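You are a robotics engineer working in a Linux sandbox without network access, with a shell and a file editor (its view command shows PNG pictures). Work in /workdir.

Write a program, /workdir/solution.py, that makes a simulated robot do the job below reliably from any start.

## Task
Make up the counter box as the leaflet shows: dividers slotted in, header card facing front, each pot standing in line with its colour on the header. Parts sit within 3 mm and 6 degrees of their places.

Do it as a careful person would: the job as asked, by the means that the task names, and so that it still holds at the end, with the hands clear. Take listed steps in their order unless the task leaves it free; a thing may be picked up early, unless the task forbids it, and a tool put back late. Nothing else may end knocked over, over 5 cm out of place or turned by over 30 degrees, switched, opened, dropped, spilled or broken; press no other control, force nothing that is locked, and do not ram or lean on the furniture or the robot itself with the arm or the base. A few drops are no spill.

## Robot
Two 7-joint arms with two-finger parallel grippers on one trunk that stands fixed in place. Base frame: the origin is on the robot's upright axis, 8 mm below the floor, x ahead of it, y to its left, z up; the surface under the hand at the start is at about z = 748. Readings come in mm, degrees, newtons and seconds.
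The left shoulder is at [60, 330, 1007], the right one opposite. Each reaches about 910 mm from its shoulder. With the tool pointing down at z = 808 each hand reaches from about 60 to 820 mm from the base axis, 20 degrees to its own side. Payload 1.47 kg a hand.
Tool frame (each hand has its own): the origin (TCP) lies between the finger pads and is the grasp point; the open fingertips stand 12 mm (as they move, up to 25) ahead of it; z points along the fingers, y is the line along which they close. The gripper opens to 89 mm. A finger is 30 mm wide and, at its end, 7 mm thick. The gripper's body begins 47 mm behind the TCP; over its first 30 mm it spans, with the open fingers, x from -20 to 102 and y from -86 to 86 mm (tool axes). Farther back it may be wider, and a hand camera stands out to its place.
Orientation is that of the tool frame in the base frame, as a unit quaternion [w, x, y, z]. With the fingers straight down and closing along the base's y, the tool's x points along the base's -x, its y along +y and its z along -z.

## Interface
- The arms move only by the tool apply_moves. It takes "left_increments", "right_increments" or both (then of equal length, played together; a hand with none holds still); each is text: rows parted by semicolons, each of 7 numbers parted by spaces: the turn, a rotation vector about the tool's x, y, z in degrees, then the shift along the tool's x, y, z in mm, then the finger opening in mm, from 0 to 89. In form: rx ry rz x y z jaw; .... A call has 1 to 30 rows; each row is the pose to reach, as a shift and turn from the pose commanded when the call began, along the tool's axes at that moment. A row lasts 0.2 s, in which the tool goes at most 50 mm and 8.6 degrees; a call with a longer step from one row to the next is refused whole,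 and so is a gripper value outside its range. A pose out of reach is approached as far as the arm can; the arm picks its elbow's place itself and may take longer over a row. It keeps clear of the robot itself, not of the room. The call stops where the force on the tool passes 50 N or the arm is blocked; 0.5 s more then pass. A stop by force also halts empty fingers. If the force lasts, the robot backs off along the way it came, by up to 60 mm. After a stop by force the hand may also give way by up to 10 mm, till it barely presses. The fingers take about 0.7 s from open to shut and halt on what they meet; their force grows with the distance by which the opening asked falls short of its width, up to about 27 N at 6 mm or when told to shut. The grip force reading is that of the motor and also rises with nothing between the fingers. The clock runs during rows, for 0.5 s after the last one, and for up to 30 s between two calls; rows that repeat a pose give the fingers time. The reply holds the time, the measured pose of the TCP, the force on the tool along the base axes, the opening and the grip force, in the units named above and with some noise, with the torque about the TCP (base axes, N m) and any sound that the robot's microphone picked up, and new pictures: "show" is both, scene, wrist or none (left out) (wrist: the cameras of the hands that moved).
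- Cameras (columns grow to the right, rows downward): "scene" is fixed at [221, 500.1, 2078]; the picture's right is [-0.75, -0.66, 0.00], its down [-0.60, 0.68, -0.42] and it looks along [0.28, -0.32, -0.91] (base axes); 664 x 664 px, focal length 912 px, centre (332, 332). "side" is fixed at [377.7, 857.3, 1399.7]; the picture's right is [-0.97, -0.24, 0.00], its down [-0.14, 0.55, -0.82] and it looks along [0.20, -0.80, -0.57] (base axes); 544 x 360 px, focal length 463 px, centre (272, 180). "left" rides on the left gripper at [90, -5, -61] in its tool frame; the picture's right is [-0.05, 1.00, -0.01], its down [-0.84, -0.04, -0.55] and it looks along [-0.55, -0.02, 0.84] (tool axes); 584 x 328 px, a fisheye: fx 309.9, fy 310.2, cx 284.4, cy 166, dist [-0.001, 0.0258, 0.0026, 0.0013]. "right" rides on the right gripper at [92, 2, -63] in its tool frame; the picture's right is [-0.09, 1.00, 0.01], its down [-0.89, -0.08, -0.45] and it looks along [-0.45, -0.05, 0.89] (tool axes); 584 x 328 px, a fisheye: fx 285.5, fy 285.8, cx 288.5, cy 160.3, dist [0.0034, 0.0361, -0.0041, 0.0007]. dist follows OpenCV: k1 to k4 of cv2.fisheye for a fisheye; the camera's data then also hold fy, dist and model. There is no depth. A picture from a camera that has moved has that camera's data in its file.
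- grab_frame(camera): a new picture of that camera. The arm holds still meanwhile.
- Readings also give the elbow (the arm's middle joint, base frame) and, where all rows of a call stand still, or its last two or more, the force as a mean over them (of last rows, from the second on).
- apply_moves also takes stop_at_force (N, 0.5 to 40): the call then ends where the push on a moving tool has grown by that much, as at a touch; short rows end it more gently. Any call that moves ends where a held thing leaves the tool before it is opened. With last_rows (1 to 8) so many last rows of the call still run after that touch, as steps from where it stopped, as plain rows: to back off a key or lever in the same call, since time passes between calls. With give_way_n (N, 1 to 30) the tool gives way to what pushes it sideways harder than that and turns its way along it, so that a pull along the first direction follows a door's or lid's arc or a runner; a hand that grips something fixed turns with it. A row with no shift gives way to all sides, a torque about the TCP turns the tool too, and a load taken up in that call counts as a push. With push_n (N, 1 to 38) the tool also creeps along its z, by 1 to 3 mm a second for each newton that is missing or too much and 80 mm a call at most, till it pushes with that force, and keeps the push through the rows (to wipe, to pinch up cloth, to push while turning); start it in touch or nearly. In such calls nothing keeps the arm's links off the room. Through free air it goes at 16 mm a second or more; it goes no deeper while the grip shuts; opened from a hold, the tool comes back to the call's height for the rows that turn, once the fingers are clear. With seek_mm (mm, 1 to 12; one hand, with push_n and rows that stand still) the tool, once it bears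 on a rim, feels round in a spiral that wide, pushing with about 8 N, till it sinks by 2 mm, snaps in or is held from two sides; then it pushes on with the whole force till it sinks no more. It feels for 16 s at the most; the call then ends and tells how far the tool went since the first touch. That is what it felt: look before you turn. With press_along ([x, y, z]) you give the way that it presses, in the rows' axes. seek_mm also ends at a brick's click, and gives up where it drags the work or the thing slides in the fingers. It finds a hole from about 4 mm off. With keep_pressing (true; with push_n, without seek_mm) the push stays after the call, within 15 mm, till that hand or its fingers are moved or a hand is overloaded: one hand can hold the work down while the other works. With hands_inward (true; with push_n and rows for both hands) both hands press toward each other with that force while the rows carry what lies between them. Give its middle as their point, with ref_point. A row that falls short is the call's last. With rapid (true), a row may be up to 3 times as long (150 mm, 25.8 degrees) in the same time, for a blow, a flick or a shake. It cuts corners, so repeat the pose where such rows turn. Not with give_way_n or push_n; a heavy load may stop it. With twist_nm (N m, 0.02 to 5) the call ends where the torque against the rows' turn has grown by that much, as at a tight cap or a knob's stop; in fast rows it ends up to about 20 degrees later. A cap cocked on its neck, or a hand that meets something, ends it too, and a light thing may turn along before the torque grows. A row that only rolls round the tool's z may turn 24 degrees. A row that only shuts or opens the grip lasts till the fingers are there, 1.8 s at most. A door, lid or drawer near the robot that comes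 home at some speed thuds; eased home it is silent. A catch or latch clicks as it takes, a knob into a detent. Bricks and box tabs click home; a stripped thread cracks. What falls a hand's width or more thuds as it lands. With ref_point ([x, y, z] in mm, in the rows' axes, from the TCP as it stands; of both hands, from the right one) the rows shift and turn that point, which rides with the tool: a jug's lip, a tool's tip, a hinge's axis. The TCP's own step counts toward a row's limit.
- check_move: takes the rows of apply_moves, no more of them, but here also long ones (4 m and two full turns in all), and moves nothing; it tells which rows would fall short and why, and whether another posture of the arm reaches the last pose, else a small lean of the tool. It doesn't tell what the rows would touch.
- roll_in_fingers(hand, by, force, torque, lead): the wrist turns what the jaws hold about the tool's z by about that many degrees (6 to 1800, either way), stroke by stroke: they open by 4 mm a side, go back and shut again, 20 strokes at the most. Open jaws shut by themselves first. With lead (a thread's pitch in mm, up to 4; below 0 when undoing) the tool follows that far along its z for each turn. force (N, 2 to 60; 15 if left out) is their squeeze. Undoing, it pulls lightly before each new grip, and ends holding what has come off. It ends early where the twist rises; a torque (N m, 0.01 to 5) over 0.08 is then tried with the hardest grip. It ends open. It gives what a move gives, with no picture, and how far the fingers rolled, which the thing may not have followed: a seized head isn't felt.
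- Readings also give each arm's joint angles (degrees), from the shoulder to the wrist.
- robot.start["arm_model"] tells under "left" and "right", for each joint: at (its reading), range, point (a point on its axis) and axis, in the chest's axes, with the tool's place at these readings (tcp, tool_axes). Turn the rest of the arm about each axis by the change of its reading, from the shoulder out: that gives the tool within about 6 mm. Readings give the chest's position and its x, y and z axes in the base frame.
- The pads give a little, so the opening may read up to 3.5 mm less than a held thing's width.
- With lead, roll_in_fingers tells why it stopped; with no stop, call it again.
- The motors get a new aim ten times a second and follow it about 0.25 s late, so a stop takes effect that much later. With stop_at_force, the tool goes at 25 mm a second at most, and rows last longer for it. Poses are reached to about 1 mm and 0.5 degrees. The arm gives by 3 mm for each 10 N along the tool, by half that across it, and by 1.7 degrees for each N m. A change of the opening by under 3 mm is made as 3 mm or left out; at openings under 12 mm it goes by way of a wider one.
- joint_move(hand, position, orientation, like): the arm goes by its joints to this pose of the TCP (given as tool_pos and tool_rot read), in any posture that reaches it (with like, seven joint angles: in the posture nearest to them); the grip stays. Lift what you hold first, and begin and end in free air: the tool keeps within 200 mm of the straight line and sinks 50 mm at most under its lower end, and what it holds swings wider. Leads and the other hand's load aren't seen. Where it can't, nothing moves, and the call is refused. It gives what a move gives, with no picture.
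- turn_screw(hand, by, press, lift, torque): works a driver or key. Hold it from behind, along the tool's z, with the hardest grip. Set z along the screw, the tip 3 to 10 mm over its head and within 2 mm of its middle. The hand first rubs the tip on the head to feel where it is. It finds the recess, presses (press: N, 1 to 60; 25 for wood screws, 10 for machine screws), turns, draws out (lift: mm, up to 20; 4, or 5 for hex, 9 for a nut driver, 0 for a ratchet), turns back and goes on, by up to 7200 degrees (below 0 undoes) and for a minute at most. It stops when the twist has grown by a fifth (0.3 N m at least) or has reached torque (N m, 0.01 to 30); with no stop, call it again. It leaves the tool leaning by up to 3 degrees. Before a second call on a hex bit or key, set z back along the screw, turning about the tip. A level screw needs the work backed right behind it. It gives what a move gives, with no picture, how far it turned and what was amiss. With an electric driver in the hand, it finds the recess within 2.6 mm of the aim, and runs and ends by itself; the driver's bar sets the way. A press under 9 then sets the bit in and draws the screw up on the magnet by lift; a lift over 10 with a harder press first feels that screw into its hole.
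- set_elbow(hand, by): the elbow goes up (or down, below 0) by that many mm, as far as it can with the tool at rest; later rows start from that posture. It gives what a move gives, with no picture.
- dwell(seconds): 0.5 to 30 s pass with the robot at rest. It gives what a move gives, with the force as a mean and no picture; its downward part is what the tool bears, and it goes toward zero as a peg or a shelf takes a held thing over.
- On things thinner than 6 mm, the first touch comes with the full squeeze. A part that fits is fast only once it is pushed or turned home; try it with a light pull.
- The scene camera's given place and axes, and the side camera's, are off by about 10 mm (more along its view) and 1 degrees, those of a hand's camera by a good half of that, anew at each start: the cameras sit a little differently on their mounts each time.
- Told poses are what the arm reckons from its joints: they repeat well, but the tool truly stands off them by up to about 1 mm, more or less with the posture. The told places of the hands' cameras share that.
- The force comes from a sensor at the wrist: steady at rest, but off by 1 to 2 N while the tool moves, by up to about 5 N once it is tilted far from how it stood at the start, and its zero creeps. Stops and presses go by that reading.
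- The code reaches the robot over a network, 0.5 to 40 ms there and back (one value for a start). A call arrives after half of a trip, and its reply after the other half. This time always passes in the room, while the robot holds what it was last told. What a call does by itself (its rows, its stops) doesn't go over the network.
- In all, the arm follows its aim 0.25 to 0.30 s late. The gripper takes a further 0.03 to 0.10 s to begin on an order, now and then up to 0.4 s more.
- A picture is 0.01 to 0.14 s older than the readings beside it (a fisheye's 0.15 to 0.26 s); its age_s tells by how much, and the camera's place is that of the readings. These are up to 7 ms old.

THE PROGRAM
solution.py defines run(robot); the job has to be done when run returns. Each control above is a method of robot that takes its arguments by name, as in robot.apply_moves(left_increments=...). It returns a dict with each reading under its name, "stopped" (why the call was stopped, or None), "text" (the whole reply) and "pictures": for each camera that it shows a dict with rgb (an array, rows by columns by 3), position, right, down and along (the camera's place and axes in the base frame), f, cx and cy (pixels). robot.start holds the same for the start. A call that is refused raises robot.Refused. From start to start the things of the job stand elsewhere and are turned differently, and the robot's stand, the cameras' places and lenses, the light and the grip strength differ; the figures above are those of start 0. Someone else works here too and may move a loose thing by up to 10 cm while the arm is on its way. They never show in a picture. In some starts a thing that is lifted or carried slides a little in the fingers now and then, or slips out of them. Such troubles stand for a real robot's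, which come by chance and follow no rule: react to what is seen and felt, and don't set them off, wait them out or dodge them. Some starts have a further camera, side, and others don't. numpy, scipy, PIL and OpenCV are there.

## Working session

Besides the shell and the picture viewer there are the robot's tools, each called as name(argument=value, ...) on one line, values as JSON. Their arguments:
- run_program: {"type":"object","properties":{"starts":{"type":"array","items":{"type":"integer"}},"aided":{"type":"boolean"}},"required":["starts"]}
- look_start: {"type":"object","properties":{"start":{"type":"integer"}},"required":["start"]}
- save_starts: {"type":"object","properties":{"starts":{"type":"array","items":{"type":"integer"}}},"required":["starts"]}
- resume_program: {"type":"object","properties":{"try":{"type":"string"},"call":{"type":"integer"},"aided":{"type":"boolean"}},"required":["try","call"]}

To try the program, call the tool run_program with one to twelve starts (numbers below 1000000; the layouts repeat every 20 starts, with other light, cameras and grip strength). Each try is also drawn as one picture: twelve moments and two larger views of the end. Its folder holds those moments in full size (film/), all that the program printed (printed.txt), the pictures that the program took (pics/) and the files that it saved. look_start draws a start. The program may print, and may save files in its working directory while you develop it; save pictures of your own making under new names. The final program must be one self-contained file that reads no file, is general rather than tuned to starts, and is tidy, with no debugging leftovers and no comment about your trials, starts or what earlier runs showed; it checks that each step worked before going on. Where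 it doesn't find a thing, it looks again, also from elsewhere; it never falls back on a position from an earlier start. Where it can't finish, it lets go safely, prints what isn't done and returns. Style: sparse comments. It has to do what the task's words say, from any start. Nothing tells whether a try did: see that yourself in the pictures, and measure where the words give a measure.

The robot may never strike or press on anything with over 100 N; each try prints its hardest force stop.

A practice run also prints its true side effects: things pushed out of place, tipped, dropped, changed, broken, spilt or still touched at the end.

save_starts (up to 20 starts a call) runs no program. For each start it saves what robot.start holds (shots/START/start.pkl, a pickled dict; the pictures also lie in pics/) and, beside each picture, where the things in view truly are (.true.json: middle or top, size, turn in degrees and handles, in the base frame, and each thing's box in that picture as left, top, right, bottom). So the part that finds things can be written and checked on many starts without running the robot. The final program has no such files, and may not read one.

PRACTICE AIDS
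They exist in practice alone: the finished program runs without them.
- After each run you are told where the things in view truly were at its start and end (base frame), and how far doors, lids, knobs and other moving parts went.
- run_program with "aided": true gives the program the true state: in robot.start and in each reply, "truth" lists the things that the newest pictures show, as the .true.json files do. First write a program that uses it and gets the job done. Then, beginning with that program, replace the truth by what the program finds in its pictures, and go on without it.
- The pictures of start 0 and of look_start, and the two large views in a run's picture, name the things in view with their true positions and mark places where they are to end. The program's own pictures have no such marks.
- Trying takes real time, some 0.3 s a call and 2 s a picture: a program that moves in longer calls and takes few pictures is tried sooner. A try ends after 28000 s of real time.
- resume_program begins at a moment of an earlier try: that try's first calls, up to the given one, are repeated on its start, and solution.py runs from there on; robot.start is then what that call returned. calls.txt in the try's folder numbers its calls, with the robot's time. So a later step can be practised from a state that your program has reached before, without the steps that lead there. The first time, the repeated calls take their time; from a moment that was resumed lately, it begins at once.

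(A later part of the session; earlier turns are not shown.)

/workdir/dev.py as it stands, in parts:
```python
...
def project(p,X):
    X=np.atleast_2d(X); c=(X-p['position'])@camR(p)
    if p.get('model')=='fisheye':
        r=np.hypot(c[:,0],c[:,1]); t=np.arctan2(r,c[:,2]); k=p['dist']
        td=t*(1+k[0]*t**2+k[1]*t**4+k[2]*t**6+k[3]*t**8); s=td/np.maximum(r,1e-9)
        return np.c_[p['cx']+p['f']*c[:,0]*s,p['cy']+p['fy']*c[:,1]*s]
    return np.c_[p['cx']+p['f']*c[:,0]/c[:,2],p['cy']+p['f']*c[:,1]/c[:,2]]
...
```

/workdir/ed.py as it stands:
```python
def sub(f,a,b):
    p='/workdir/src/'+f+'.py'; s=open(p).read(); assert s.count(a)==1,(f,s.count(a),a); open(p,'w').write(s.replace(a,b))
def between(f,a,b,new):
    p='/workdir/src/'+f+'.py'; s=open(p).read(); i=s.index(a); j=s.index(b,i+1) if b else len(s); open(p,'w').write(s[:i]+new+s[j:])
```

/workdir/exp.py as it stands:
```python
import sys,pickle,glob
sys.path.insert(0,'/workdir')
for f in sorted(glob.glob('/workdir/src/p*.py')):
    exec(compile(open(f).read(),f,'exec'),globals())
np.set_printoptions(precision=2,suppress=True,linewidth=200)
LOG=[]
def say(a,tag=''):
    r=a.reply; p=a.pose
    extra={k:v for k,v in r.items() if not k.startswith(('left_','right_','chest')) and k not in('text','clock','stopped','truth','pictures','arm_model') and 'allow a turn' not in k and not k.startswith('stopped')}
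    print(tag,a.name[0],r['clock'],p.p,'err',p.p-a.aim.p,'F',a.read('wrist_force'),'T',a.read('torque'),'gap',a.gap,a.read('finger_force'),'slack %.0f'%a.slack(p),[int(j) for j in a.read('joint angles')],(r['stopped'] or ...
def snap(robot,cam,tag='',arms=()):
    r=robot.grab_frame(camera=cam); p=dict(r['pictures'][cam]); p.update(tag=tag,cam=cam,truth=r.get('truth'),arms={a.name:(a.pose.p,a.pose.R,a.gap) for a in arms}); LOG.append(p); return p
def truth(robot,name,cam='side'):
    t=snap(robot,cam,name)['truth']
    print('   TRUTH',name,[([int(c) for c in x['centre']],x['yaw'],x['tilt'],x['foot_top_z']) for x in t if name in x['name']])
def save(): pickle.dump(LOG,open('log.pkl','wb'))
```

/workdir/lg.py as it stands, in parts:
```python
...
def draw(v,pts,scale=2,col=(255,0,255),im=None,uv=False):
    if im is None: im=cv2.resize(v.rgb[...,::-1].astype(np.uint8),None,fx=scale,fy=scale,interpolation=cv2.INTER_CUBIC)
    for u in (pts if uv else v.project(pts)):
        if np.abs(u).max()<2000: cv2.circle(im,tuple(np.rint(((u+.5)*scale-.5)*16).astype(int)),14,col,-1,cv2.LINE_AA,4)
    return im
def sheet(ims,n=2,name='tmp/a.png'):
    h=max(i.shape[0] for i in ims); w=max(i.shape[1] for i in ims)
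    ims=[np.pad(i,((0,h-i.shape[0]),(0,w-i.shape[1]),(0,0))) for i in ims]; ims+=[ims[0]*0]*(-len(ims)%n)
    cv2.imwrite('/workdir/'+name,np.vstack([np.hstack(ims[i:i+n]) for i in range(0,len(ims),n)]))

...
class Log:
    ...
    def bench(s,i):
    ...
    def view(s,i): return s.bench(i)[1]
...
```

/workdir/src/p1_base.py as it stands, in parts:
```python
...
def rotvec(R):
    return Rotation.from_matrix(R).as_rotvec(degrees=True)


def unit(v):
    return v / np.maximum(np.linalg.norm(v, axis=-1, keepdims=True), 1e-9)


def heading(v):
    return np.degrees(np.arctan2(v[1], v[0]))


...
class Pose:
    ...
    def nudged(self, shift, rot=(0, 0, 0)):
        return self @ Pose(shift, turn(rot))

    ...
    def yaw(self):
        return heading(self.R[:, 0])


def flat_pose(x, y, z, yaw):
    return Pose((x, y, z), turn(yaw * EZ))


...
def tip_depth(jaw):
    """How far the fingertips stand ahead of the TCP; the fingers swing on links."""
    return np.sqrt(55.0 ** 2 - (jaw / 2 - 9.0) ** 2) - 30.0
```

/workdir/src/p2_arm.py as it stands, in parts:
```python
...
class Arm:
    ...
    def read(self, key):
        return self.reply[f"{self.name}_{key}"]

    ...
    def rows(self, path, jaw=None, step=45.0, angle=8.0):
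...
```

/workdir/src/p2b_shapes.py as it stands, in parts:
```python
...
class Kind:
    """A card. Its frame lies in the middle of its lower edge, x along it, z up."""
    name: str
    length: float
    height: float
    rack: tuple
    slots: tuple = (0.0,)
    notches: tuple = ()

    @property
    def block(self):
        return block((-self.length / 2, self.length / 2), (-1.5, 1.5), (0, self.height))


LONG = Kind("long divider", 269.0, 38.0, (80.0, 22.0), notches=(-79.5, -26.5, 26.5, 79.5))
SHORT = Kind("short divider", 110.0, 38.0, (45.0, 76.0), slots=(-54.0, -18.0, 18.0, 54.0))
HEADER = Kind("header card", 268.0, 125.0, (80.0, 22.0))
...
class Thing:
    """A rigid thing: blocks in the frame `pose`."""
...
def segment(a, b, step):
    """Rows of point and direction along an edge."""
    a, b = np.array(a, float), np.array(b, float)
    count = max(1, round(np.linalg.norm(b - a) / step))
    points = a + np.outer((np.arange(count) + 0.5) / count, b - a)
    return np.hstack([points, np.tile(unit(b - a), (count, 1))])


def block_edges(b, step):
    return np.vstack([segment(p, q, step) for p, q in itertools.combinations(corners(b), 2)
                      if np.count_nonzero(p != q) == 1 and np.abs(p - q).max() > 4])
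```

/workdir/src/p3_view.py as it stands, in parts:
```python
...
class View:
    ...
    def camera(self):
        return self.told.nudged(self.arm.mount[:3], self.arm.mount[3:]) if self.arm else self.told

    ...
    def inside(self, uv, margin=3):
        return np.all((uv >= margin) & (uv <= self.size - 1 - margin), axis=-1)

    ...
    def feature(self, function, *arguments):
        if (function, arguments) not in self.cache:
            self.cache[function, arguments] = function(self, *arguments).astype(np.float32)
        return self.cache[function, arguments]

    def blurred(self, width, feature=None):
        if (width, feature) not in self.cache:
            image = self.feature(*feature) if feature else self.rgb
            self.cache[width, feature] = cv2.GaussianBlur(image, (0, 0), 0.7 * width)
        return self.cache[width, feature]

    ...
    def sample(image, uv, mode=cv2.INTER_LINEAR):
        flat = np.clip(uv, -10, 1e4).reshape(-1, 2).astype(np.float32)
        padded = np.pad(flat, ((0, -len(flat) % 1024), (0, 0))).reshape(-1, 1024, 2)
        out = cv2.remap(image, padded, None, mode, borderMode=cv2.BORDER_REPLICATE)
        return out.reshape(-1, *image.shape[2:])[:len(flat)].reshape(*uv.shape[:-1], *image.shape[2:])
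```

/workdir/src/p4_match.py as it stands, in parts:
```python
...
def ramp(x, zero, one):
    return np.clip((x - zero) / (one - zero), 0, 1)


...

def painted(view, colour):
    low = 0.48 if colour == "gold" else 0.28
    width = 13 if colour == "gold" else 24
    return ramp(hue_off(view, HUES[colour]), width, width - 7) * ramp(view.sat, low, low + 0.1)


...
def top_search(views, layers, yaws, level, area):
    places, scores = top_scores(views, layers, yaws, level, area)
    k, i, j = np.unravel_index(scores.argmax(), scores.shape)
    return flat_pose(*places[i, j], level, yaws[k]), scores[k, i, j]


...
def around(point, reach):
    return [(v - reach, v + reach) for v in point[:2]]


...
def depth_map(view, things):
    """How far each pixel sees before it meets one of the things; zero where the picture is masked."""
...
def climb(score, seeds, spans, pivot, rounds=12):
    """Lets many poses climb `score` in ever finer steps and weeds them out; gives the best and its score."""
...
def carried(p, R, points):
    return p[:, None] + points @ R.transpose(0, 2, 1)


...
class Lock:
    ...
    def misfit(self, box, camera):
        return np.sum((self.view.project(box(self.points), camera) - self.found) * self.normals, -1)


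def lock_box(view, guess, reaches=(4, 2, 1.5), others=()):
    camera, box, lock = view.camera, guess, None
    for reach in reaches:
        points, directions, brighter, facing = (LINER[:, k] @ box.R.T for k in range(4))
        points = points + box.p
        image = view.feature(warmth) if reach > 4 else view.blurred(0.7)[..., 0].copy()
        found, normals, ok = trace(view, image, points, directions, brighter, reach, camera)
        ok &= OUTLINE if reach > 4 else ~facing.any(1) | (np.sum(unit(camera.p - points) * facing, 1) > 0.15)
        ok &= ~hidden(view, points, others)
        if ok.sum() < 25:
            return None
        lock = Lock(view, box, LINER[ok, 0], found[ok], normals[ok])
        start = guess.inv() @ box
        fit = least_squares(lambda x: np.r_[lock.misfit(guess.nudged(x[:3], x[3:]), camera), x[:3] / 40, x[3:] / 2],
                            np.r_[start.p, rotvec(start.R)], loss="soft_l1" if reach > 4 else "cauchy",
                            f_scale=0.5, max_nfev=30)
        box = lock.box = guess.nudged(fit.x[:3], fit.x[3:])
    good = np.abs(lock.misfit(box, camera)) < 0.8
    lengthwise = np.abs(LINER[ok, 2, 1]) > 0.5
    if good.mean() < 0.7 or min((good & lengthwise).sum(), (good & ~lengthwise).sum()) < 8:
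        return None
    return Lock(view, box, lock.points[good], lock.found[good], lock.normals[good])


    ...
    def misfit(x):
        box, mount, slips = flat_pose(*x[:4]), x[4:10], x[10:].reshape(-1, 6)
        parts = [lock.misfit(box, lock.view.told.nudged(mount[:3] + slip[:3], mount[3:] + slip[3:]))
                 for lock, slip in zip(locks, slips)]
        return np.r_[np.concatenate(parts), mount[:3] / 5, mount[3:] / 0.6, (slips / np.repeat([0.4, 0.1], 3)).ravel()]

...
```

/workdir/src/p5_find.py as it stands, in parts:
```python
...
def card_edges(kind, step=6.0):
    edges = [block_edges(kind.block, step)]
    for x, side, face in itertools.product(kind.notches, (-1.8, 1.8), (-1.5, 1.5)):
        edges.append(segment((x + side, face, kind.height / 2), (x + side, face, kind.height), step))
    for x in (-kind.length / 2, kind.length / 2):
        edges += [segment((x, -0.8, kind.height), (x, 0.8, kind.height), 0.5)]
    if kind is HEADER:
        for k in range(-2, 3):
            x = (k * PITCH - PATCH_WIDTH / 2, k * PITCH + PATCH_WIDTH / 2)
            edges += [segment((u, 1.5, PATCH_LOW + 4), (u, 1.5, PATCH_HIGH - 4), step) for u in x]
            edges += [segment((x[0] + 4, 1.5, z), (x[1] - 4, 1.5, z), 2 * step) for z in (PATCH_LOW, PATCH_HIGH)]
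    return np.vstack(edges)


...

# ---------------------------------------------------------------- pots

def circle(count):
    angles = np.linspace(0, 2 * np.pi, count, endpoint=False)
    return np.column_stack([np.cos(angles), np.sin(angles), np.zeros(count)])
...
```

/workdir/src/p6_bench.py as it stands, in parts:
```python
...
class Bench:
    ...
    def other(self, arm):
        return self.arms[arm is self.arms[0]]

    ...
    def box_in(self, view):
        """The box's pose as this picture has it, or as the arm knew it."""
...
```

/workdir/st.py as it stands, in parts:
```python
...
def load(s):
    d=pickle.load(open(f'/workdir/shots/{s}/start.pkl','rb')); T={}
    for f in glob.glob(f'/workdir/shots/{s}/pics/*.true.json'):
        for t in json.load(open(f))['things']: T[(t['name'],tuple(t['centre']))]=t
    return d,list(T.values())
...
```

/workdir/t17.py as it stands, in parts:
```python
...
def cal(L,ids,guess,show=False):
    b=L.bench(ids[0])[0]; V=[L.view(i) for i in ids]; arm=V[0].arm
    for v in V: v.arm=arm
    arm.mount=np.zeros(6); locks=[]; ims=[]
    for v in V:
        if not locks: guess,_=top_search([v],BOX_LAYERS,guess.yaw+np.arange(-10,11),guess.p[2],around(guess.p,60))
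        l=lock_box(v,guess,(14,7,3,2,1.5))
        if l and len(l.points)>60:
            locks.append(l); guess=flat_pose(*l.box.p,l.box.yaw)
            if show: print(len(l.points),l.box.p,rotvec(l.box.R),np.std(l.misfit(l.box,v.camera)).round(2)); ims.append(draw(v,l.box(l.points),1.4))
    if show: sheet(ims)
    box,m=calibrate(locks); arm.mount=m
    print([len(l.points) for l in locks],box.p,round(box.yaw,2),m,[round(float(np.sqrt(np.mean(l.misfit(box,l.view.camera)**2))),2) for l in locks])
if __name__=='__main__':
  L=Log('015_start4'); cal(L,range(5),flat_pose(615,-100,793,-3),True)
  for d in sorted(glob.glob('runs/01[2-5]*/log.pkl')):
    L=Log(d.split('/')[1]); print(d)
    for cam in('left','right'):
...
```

View /workdir/tmp/a.png

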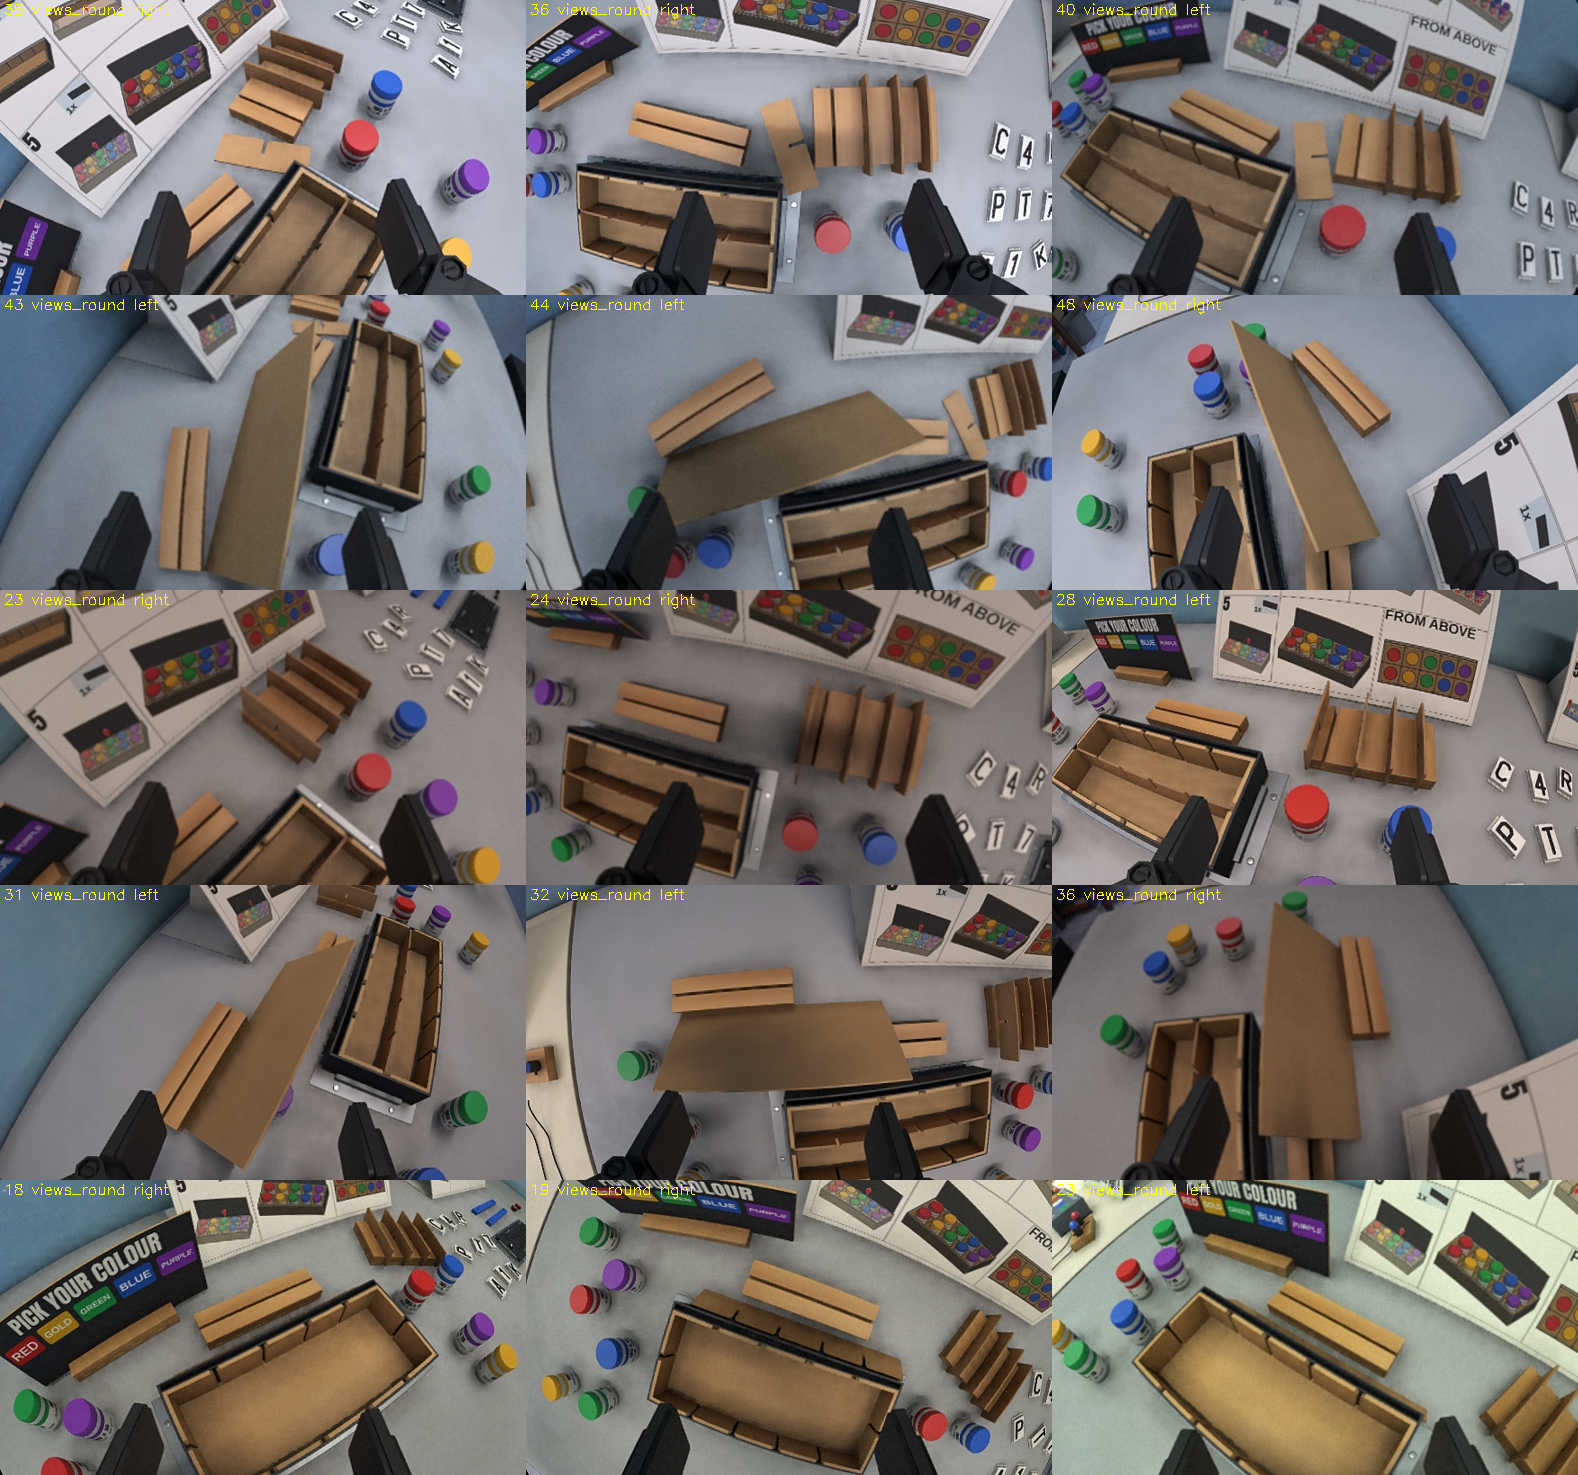

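View /workdir/tmp/b.png

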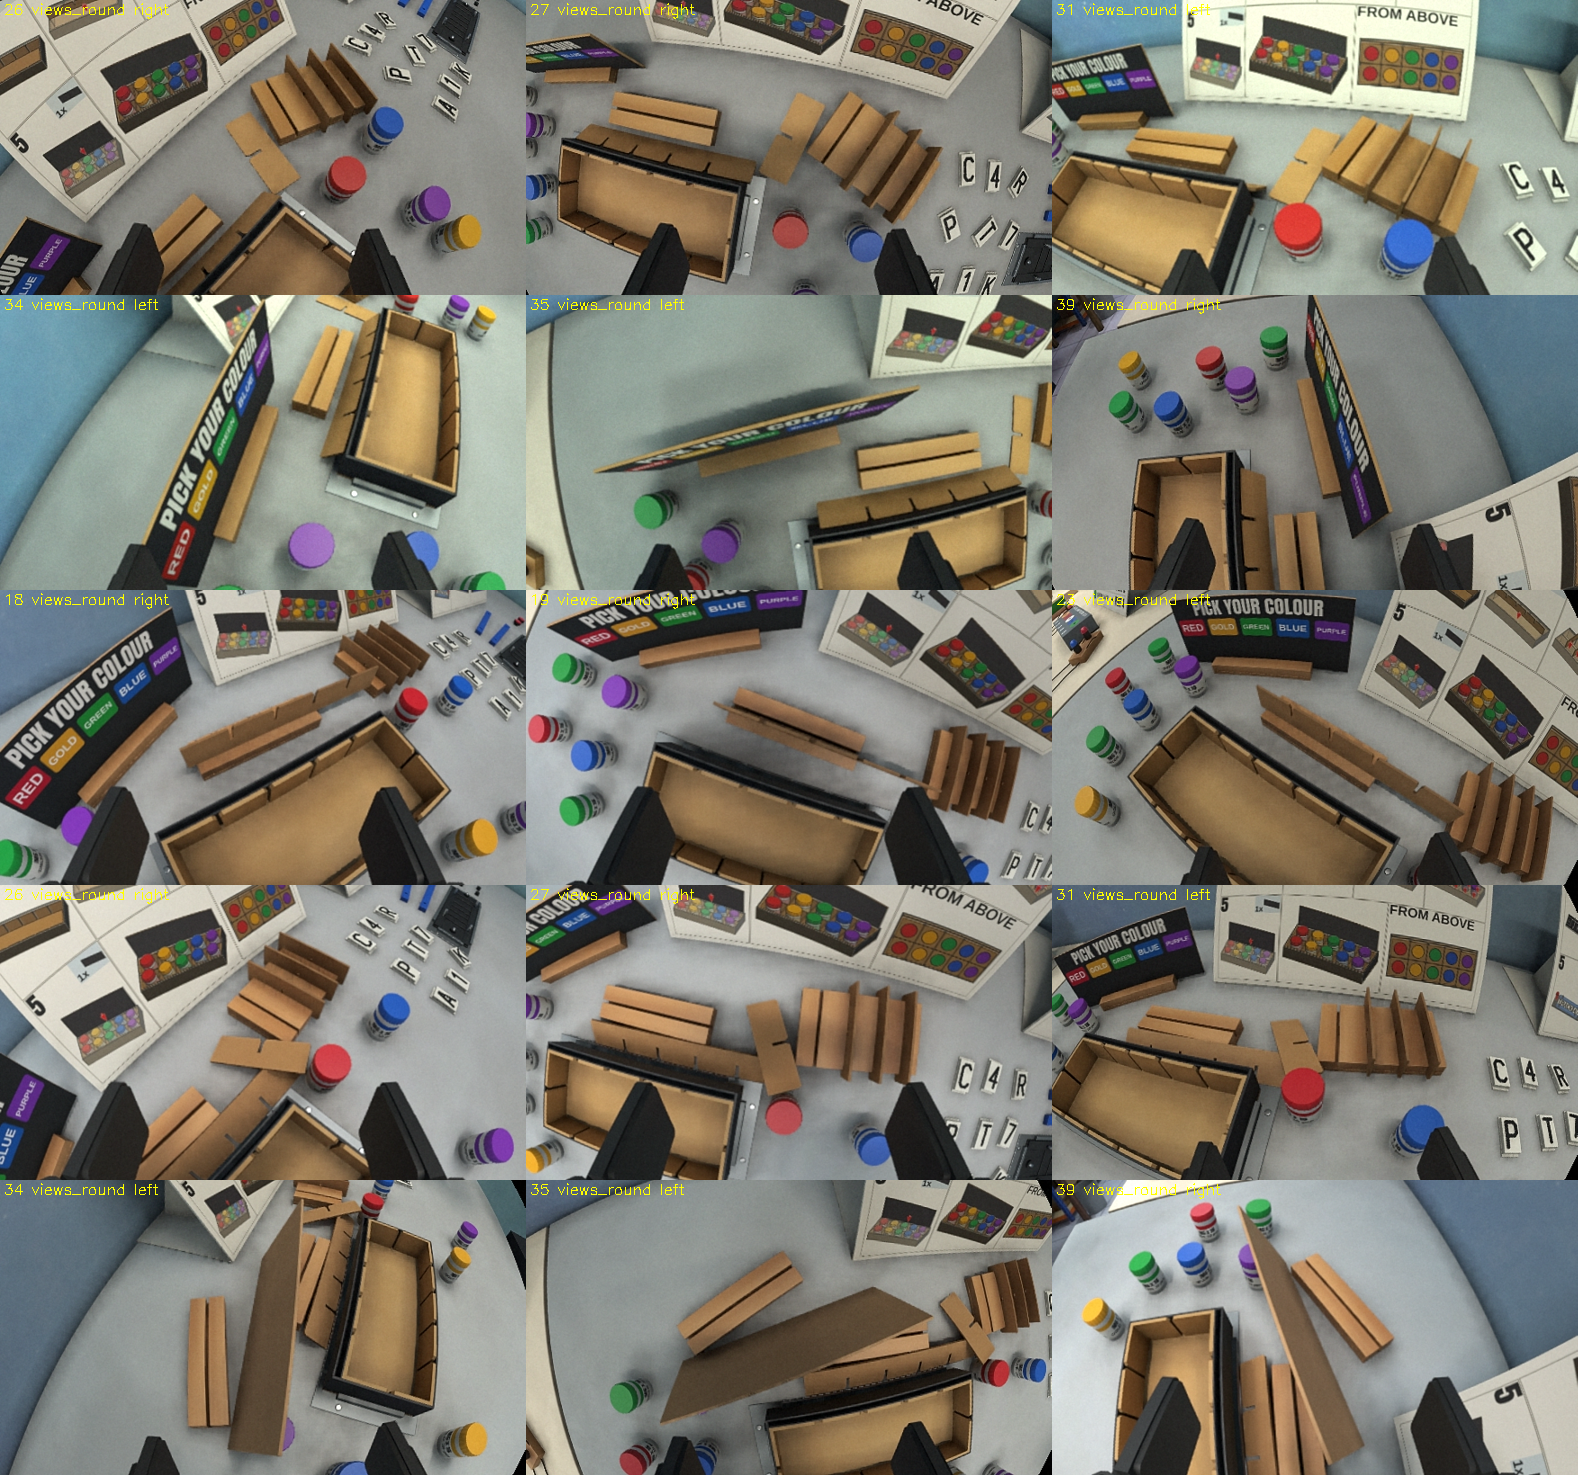

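```bash
cd /workdir && python - <<'E'
from ed import *
sub('p6_bench','''            if not locks:
                guess, _ = top_search(views[-1:], BOX_LAYERS, guess.yaw + np.arange(-10, 11), guess.p[2],
                                      around(guess.p, 60))
''','''            yaws = guess.yaw + np.arange(-10, 11) / (10 if locks else 1)
            guess, _ = top_search(views[-1:], BOX_LAYERS, yaws, guess.p[2], around(guess.p, 24 if locks else 60))
''')
sub('p4_match','''    if good.mean() < 0.7 or min((good & lengthwise).sum(), (good & ~lengthwise).sum()) < 8:
''','''    if good.mean() < 0.7 or min((good & lengthwise).sum(), (good & ~lengthwise).sum()) < 8 or box.tilt > 2.5:
''')
sub('p1_base','''        return heading(self.R[:, 0])
''','''        return heading(self.R[:, 0])

    @property
    def tilt(self):
        return np.degrees(np.arccos(np.clip(self.R[2, 2], -1, 1)))
''')
s=open('t17.py').read()
s=s.replace("if not locks: guess,_=top_search([v],BOX_LAYERS,guess.yaw+np.arange(-10,11),guess.p[2],around(guess.p,60))","guess,_=top_search([v],BOX_LAYERS,guess.yaw+np.arange(-10,11)/(10 if locks else 1),guess.p[2],around(guess.p,24 if locks else 60))")
s=s.replace("print([len(l.points) for l in locks],box.p,round(box.yaw,2),m,[round(float(np.sqrt(np.mean(l.misfit(box,l.view.camera)**2))),2) for l in locks])","print(len(locks),min(len(l.points) for l in locks),round(max(l.box.tilt for l in locks),1),box.p.round(1),round(box.yaw,2),max([round(float(np.sqrt(np.mean(l.misfit(box,l.view.camera)**2))),2) for l in locks]),end=' | ')").replace("print(d)","print('\\n',d[5:-8],end=' ')").replace("flat_pose(615,-100,793,-3),True)","flat_pose(615,-100,793,-3))")
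open('t17.py','w').write(s)
E
python t17.py; python - <<'E'
from st import *
d,_=load(0); m=d['arm_model']['left']; print(); print(m['range'],d['arm_model']['right']['range']); print(np.array(m['point']).round(),np.array(m['axis']).round(2),m['tcp']); print(cv2.__version__,hasattr(cv2,'createLineSegmentDetector'))
E
```

```text
5 123 0.6 [ 616.7 -101.2  786.8] -3.38 0.43 | 
 013_start1 5 112 0.6 [625.3   3.7 787.7] -1.82 0.47 | 5 116 0.7 [624.2   3.5 787.6] -1.85 0.24 | 
 013_start2 5 132 0.4 [644.3   9.8 796.5] -0.75 0.31 | 5 117 0.4 [644.3  10.  795.8] -0.59 0.42 | 
 013_start3 5 118 0.7 [637.7  -7.4 794.5] -4.16 0.43 | 5 100 0.9 [637.4  -6.9 793.8] -4.18 0.52 | 
 013_start4 5 122 0.6 [ 616.8 -101.3  787.1] -3.37 0.4 | 5 117 0.5 [ 615.4 -100.8  785.2] -3.48 0.38 | 
 014_start10 5 106 0.5 [ 614.2 -137.3  796.7] -9.38 0.36 | 5 122 0.5 [ 613.7 -137.7  796.6] -9.12 0.31 | 
 014_start11 5 130 0.4 [632.3 -18.4 785.7] -4.9 0.4 | 5 122 0.3 [631.4 -18.7 785.2] -4.96 0.4 | 
 014_start13 5 122 0.9 [ 623.8 -129.2  789.1] -7.8 0.28 | 5 113 0.5 [ 623.9 -130.1  789.3] -7.86 0.88 | 
 014_start14 5 115 0.4 [ 627.5 -205.1  795.4] -11.63 0.56 | 5 100 1.0 [ 626.8 -203.7  795.2] -11.29 0.97 | 
 014_start5 5 119 0.9 [584.9  24.4 796.5] 3.78 0.36 | 5 119 0.3 [584.8  24.5 795.8] 3.84 0.37 | 
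 014_start6 5 125 0.8 [ 592.9 -160.6  793.4] -5.02 0.46 | 5 113 0.5 [ 592.4 -162.   792.2] -5.02 0.45 | 
 014_start7 5 112 0.8 [607.5   2.1 790.5] 5.04 0.31 | 5 122 0.5 [607.3   2.2 790.6] 5.26 0.3 | 
 014_start8 5 125 1.0 [616.3 -28.8 795.3] -5.41 0.27 | 5 121 0.8 [616.2 -29.2 796.1] -5.5 0.31 | 
 015_start1 5 115 0.5 [625.1   4.1 788.8] -1.81 0.37 | 5 115 0.8 [624.    3.8 787.3] -1.89 0.37 | 
 015_start12 5 119 0.4 [593.8 -13.8 795.9] 1.87 0.44 | 5 116 0.4 [593.5 -13.3 795. ] 1.96 0.37 | 
 015_start15 5 123 0.8 [624.7 -22.6 793.1] -3.46 0.46 | 5 116 0.3 [624.  -22.7 793. ] -3.64 0.41 | 
 015_start16 5 112 0.7 [ 621.1 -104.4  791. ] -6.63 0.3 | 5 128 0.8 [ 620.  -104.5  790.6] -6.22 0.28 | 
 015_start17 5 112 0.3 [642.    0.8 788.7] -3.52 0.47 | 5 127 0.7 [641.4   1.  787.7] -3.31 0.64 | 
 015_start18 5 134 0.7 [629.3 -27.2 793.5] -5.18 0.31 | 5 118 0.4 [628.6 -28.3 794.4] -5.07 0.62 | 
 015_start2 5 132 0.5 [644.3   9.8 796.2] -0.77 0.32 | 5 113 0.5 [644.4  10.2 796. ] -0.64 0.58 | 
 015_start4 5 124 0.6 [ 616.7 -101.2  786.8] -3.41 0.44 | 5 115 0.5 [ 615.4 -100.5  784.9] -3.46 0.43 | 
 015_start9 5 125 0.6 [621.2 -34.1 796. ] 3.32 0.35 | 5 122 0.4 [621.1 -33.6 796.7] 3.21 0.4 | 
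[[-175.0, 175.0], [-116.0, 118.0], [-175.0, 175.0], [-3.0, 181.0], [-175.0, 175.0], [-95.0, 178.0], [-175.0, 175.0]] [[-175.0, 175.0], [-116.0, 118.0], [-175.0, 175.0], [-3.0, 181.0], [-175.0, 175.0], [-95.0, 178.0], [-175.0, 175.0]]
[[ 60. 330.   0.]
 [ 60. 330.   0.]
 [  4. 376. 284.]
 [ 50. 354. 296.]
 [365. 199. 287.]
 [365. 199. 287.]
 [433. 164. 190.]] [[ 0.    0.   -1.  ]
 [ 0.64  0.77  0.  ]
 [ 0.19 -0.16 -0.97]
 [ 0.44  0.9  -0.06]
 [-0.86  0.44  0.25]
 [ 0.46  0.89  0.  ]
 [-0.    0.    1.  ]] [432.8, 164.2, 40.2]
4.12.0 True
```

```bash
cd /workdir && python - <<'E'
from ed import *
sub('p2b_shapes','''    notches: tuple = ()

''','''    notches: tuple = ()
    notched: tuple = (0.0, 0.0)

    @property
    def middle(self):
        return self.height / 2 * EZ

''')
sub('p2b_shapes','''notches=(-79.5, -26.5, 26.5, 79.5))
SHORT = Kind("short divider", 110.0, 38.0, (45.0, 76.0), slots=(-54.0, -18.0, 18.0, 54.0))''','''notches=(-79.5, -26.5, 26.5, 79.5), notched=(19.0, 38.0))
SHORT = Kind("short divider", 110.0, 38.0, (45.0, 76.0), (-54.0, -18.0, 18.0, 54.0), (0.0,), (0.0, 19.0))''')
sub('p5_find','''        edges.append(segment((x + side, face, kind.height / 2), (x + side, face, kind.height), step))''','''        edges.append(segment(*((x + side, face, z) for z in kind.notched), step))''')
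sub('p4_match','''def painted(view, colour):''','''def tone(view, width):
    return np.log(view.blurred(width) + 12)


def painted(view, colour):''')
sub('p5_find','''

# ---------------------------------------------------------------- pots
''','''

def frame_rows(x, z, step, paint):
    """Rows of point, direction, length and paint round a rectangle on a card; its inside lies along y x direction."""
    ring = [(x[0], 0, z[0]), (x[0], 0, z[1]), (x[1], 0, z[1]), (x[1], 0, z[0])]
    sides = [(segment(a, b, step / (1 + (a[0] == b[0]))), np.linalg.norm(np.subtract(a, b)))
             for a, b in zip(ring, ring[1:] + ring[:1])]
    return np.vstack([np.c_[rows, np.tile((length / len(rows), paint), (len(rows), 1))] for rows, length in sides])


class CardMatch:
    """Scores poses of a card by how well the face that each camera sees stands out as an even patch of board."""

    def __init__(self, views, kind, others):
        self.views, self.kind = views, kind
        frames = [frame_rows((-kind.length / 2, kind.length / 2), (0, kind.height), kind.length / 14, 0)]
        if kind is HEADER:
            frames += [frame_rows(k * PITCH + np.array([-0.5, 0.5]) * PATCH_WIDTH, (PATCH_LOW, PATCH_HIGH), 30, 1)
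                       for k in range(-2, 3)]
        self.rows = np.vstack(frames)
        self.maps = [np.dstack([view.feature(brown), view.feature(dark), view.feature(vivid), depth_map(view, others)])
                     for view in views]
        self.fresh = [unexplained(view, others, maps[..., 3].copy()) for view, maps in zip(views, self.maps)]

    def sums(self, p, R, width):
        """The evidence for each pose, and the length of outline that shows."""
        along, length, on_patch = carried(0 * p, R, self.rows[:, 3:6]), self.rows[:, 6], self.rows[:, 7] > 0
        inward = np.cross(R[:, None, :, 1], along)
        agreed, shown = np.zeros((2, len(p)))
        for view, maps, fresh in zip(self.views, self.maps, self.fresh):
            facing = np.sum(unit(view.camera.p - p - R @ self.kind.middle) * R[..., 1], -1)[:, None]
            printed = (facing > 0) & (self.kind is HEADER)
            points = carried(p + 1.5 * np.sign(facing) * R[..., 1], R, self.rows[:, :3])
            uv, deep = view.project(points), view.project(points + 9 * inward)
            normal = unit(view.project(points + along) - uv)[..., ::-1] * [-width, width]
            normal *= np.sign(np.sum(normal * (deep - uv), -1, keepdims=True))
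            tones = [view.sample(view.feature(tone, width), at) for at in (uv - normal, uv + normal, (uv + deep) / 2, deep)]
            edge, *within = (1 - 1 / (1 + 5 * np.linalg.norm(a - b, axis=-1)) for a, b in zip(tones, tones[1:]))
            seen = view.sample(maps, (uv + deep) / 2)
            coloured = np.where(on_patch, seen[..., 2], np.where(printed, seen[..., 1:3].max(-1), seen[..., 0]))
            evidence = coloured * (edge * view.sample(fresh, uv) + 0.15 - 0.5 * np.maximum(*within)) - 0.25
            in_sight = np.linalg.norm(view.camera.p - points, axis=-1) < view.sample(maps, uv)[..., 3] + 1
            weight = length * in_sight * (printed | ~on_patch) * ramp(np.abs(facing), 0.15, 0.45)
            agreed += np.sum(weight * evidence, 1)
            shown += weight.sum(1)
        return agreed, shown

    def best(self, seeds, spans, pivot, widths=(2.5, 1.0)):
        """The best pose near the seeds, and its mean evidence."""
        spans = np.array(spans, float)
        for width in widths:
            pose, score = climb(lambda p, R: self.sums(p, R, width)[0], seeds, spans, pivot)
            seeds, spans = [pose] * 3, spans / 3
        return pose, score / (self.sums(pose.p[None], pose.R[None], 1.0)[1][0] + 50)


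def unexplained(view, things, depth):
    """Nearly zero along the edges that these things show in the picture, one elsewhere."""
    marks = np.ones_like(depth)
    for thing in things:
        if thing.blocks is not POT and thing.name not in ("table", "hand"):
            points = thing.pose(np.vstack([block_edges(b, 1.0) for b in thing.blocks])[:, :3])
            uv = view.project(points)
            shows = view.inside(uv) & (np.linalg.norm(points - view.camera.p, axis=1) < view.sample(depth, uv) + 4)
            marks[tuple(np.rint(uv[shows]).astype(int).T[::-1])] = 0.2
    return cv2.erode(marks, np.ones((5, 5)))


# ---------------------------------------------------------------- pots
''')
E
cat > t19.py <<'E'
"""in-hand measure on logged helper pictures"""
from lg import *
import io,contextlib
rng=np.random.default_rng(0); E={}; bad=[]
for d in sorted(glob.glob('runs/01[3-9]*/log.pkl')):
    run=d.split('/')[1]
    if len(sys.argv)>1 and run not in sys.argv[1:]: continue
    L=Log(run)
    for i in range(len(L)):
        q=L.L[i]
        if q['tag']!='measure' or not q['hold']: continue
        b,v=L.bench(i); arm=b.other(v.arm); guess=arm.pose@arm.hold
        card=min([t for t in b.things if isinstance(t.kind,Kind)],key=lambda t:t.pose.gap(guess)[0]); k=card.kind
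        T=[t for t in q['truth'] if t['name']==k.name and np.linalg.norm(t['centre']-guess(k.middle))<30]
        if not T: continue
        with contextlib.redirect_stdout(io.StringIO()): across=b.box_in(v)@arm.box.inv()
        others=[Thing(t.name,across@t.pose,t.blocks) for t in (b.box,arm.hand,*b.things) if t is not card]
        t0=time.time(); m=CardMatch([v],k,others); pinch=arm.hold.inv()(tip_depth(3)*EZ); res=[]
        for n in range(3):
            g=across@guess
            if n: g=res[0][0].nudged(pinch+rng.uniform(-8,8,3)*[1,0,1],rng.uniform(-8,8)*EY).nudged(-pinch)
            seeds=[g.nudged(pinch+(x,0,z),a*EY).nudged(-pinch) for x in(-7,0,7) for z in(-8,-4,0,4,8) for a in np.linspace(-9,9,7)]
            res.append(m.best(seeds,(3,0,2,0,1.5,0),pinch,(1.5,1.0)))
        P=across.inv()@res[0][0]; e=P.R.T@(P(k.middle)-T[0]['centre']); sp=max(np.linalg.norm(r[0](k.middle)-res[0][0](k.middle))+r[0].gap(res[0][0])[1] for r in res)
        dd=guess.inv()@P; E.setdefault(k.name,[]).append([e[0],e[2],P.tilt-T[0]['tilt'],sp,res[0][1],dd(k.middle)[0],dd(k.middle)[2]-k.height/2,rotvec(dd.R)[1]])
        if sp>1.5 or np.abs(e).max()>3 or abs(P.tilt-T[0]['tilt'])>1.5: print(run,i,k.name,e.round(1),round(P.tilt,1),T[0]['tilt'],'spread %.1f'%sp,[round(float(r[1]),2) for r in res],'%.1fs'%(time.time()-t0)); bad.append(draw(v,np.vstack([r[0](m.rows[:,:3]) for r in res]),1.4))
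for k,v in E.items():
    v=np.array(v); print(k,len(v)); print(np.percentile(v,[0,10,50,90,100],axis=0).round(2))
if bad: sheet(bad[:6])
E
time python t19.py
```

```text
013_start1 32 short divider [-0.3  0.8 -1. ] 1.5 0 spread 0.1 [0.23, 0.22, 0.23] 0.4s
013_start1 34 short divider [-0.4  0.3 -0.3] 1.8 0 spread 0.2 [0.23, 0.23, 0.23] 0.4s
013_start1 40 short divider [-0.2  0.2 -0.6] 1.5 0 spread 0.3 [0.23, 0.23, 0.23] 0.4s
013_start3 46 short divider [ 0.3 -0.1 -0.2] 1.6 0 spread 0.8 [0.3, 0.3, 0.3] 0.4s
013_start4 28 short divider [ 0.7 -0.4  0.2] 1.5 0 spread 0.1 [0.22, 0.22, 0.22] 0.4s
013_start4 38 short divider [ 0.4 -0.5  1.8] 1.7 1 spread 3.9 [0.14, 0.17, 0.17] 0.4s
014_start11 36 short divider [ 1.3 -0.3  0.6] 2.6 0 spread 2.6 [0.31, 0.31, 0.31] 0.4s
014_start5 70 header card [ 0.2 -0.4  1.7] 0.2 0 spread 1.5 [0.31, 0.31, 0.32] 0.8s
014_start7 19 long divider [ 2.7 -0.1  1. ] 0.2 0 spread 2.9 [0.26, 0.27, 0.26] 0.4s
014_start7 36 short divider [0.7 0.1 1.1] 1.8 0 spread 0.5 [0.34, 0.34, 0.34] 0.5s
014_start8 32 short divider [0.4 0.4 3.2] 0.7 0 spread 0.1 [0.12, 0.12, 0.12] 0.4s
015_start1 24 short divider [-2.4  0.4  0.5] 2.0 0 spread 0.1 [0.16, 0.16, 0.16] 0.4s
015_start1 30 short divider [ 0.4  0.2 -0.9] 5.3 6 spread 3.0 [0.16, 0.15, 0.15] 0.4s
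015_start1 34 short divider [-2.6  0.3  5.6] 5.4 16 spread 17.3 [0.06, 0.11, 0.06] 0.5s
015_start1 36 short divider [-3.7  0.  12.6] 3.7 22 spread 0.1 [0.07, 0.07, 0.07] 0.5s
015_start1 40 short divider [-7.  -0.1 14.7] 3.9 28 spread 28.2 [0.08, 0.09, 0.07] 0.5s
015_start12 31 long divider [5.7 0.6 1.5] 0.2 0 spread 0.1 [0.21, 0.21, 0.21] 0.4s
015_start4 25 long divider [ 5.3  0.7 12. ] 1.4 0 spread 0.1 [0.17, 0.17, 0.17] 0.4s
015_start4 27 long divider [ 5.7  0.7 12.7] 8.3 7 spread 0.1 [0.16, 0.16, 0.16] 0.4s
015_start4 29 long divider [ 1.2  0.5 12. ] 5.3 7 spread 0.1 [0.19, 0.19, 0.19] 0.3s
015_start4 31 long divider [ 6.5  0.1 12.1] 5.0 7 spread 0.0 [0.15, 0.15, 0.15] 0.3s
015_start4 33 long divider [ 4.5 -0.2 10.9] 1.7 0 spread 0.6 [0.24, 0.24, 0.24] 0.3s
015_start4 35 long divider [ 7.   0.7 13.4] 10.5 9 spread 4.4 [0.16, 0.16, 0.15] 0.3s
015_start4 37 long divider [ 4.7  0.  13.2] 11.8 10 spread 10.1 [0.12, 0.13, 0.14] 0.3s
015_start4 39 long divider [-1.8  0.7 12.5] 6.2 4 spread 11.6 [0.11, 0.1, 0.1] 0.3s
015_start9 19 long divider [-5.5 -0.3  0. ] 0.4 0 spread 0.2 [0.23, 0.23, 0.23] 0.4s
015_start9 36 short divider [0.4 0.3 1.2] 1.5 0 spread 0.1 [0.27, 0.27, 0.27] 0.4s
long divider 27
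[[-5.47 -0.66 -2.    0.02  0.11 -9.08 -4.22 -6.44]
 [-1.25 -0.02 -0.29  0.06  0.15 -2.38 -1.03 -5.25]
 [ 0.67  1.33  0.31  0.13  0.26  1.52  0.15  0.07]
 [ 5.71 12.58  1.56  3.53  0.32  5.33  4.65  7.19]
 [ 6.96 13.37  2.16 11.62  0.35  6.46 11.98 11.39]]
short divider 89
[[ -6.99  -1.98 -24.13   0.02   0.06  -3.11 -12.15 -10.25]
 [ -1.42  -0.81  -0.34   0.07   0.14  -1.55  -1.66  -1.26]
 [  0.14   0.38   0.52   0.15   0.23   0.06   0.08   0.08]
 [  1.26   1.48   1.49   0.7    0.34   1.86   1.49   1.18]
 [  1.79  14.67   2.59  28.17   0.38   2.93   2.58   2.43]]
header card 12
[[-0.73  0.47  0.11  0.03  0.31 -2.17 -6.31 -8.56]
 [-0.72  0.65  0.13  0.04  0.33 -1.32 -0.93 -0.4 ]
 [-0.    1.34  0.18  0.09  0.34  0.09 -0.31  0.08]
 [ 0.56  2.14  0.43  0.36  0.37  0.74  1.26  0.73]
 [ 2.62  2.25  0.45  1.53  0.37  5.93 17.    4.03]]
real	1m2.652s
user	1m2.043s
sys	0m1.007s
```

```bash
cd /workdir && python t19.py 015_start12 015_start9 014_start7 014_start8 | head -7; grep -A3 "pic 31 meas" runs/015_start12/out.txt;  grep -A5 "pic 19 meas" runs/015_start9/out.txt
```

```text
014_start7 19 long divider [ 2.7 -0.1  1. ] 0.2 0 spread 3.0 [0.26, 0.27, 0.27] 0.4s
014_start7 36 short divider [0.7 0.1 1.1] 1.8 0 spread 0.1 [0.34, 0.34, 0.34] 0.5s
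014_start8 32 short divider [0.4 0.4 3.2] 0.7 0 spread 0.0 [0.12, 0.12, 0.12] 0.5s
015_start12 31 long divider [5.7 0.6 1.5] 0.2 0 spread 0.1 [0.21, 0.21, 0.21] 0.4s
015_start9 19 long divider [-5.5 -0.3  0. ] 0.4 0 spread 0.2 [0.23, 0.23, 0.23] 0.4s
015_start9 36 short divider [0.4 0.3 1.2] 1.5 0 spread 0.2 [0.27, 0.27, 0.27] 0.4s
long divider 4
   pic 31 measure l call 122 t 195.3 [8, -13, 22, 146, 43, 16, 130]
      lock left (100, array([-0.57,  0.29, -0.25]), array([ 0.22, -0.04, -0.09]))
      measure 0.47 [0.59 0.   0.15] [ 0.    0.06 -0.  ]
   inserted 3.9 -0.1 r t 208.2 F [-0.2, -0.1, 0.8] gap 2.9 slack 134 [12, 37, 17, 98, 5, 39, -70] stopped in row 5 (right hand): the force on the tool changed by as muc
   pic 19 measure r call 80 t 112.3 [35, -9, -16, 141, 35, 22, 120]
   TRUE hold long divider [10.9  0.3  0.6] tilt 0
      lock right (119, array([-0.07, -0.57, -0.84]), array([-0.21,  0.15, -0.13]))
      measure 0.52 [10.29 -0.    0.13] [ 0.    0.09 -0.  ]
   inserted 0.0 0.4 l t 124.6 F [-1.5, 0.9, 6.3] gap 2.8 slack 127 [9, 38, 17, 95, 4, 40, -67] 
   pic 20 measure r call 91 t 112.3 [35, -9, -16, 141, 35, 22, 120]
```

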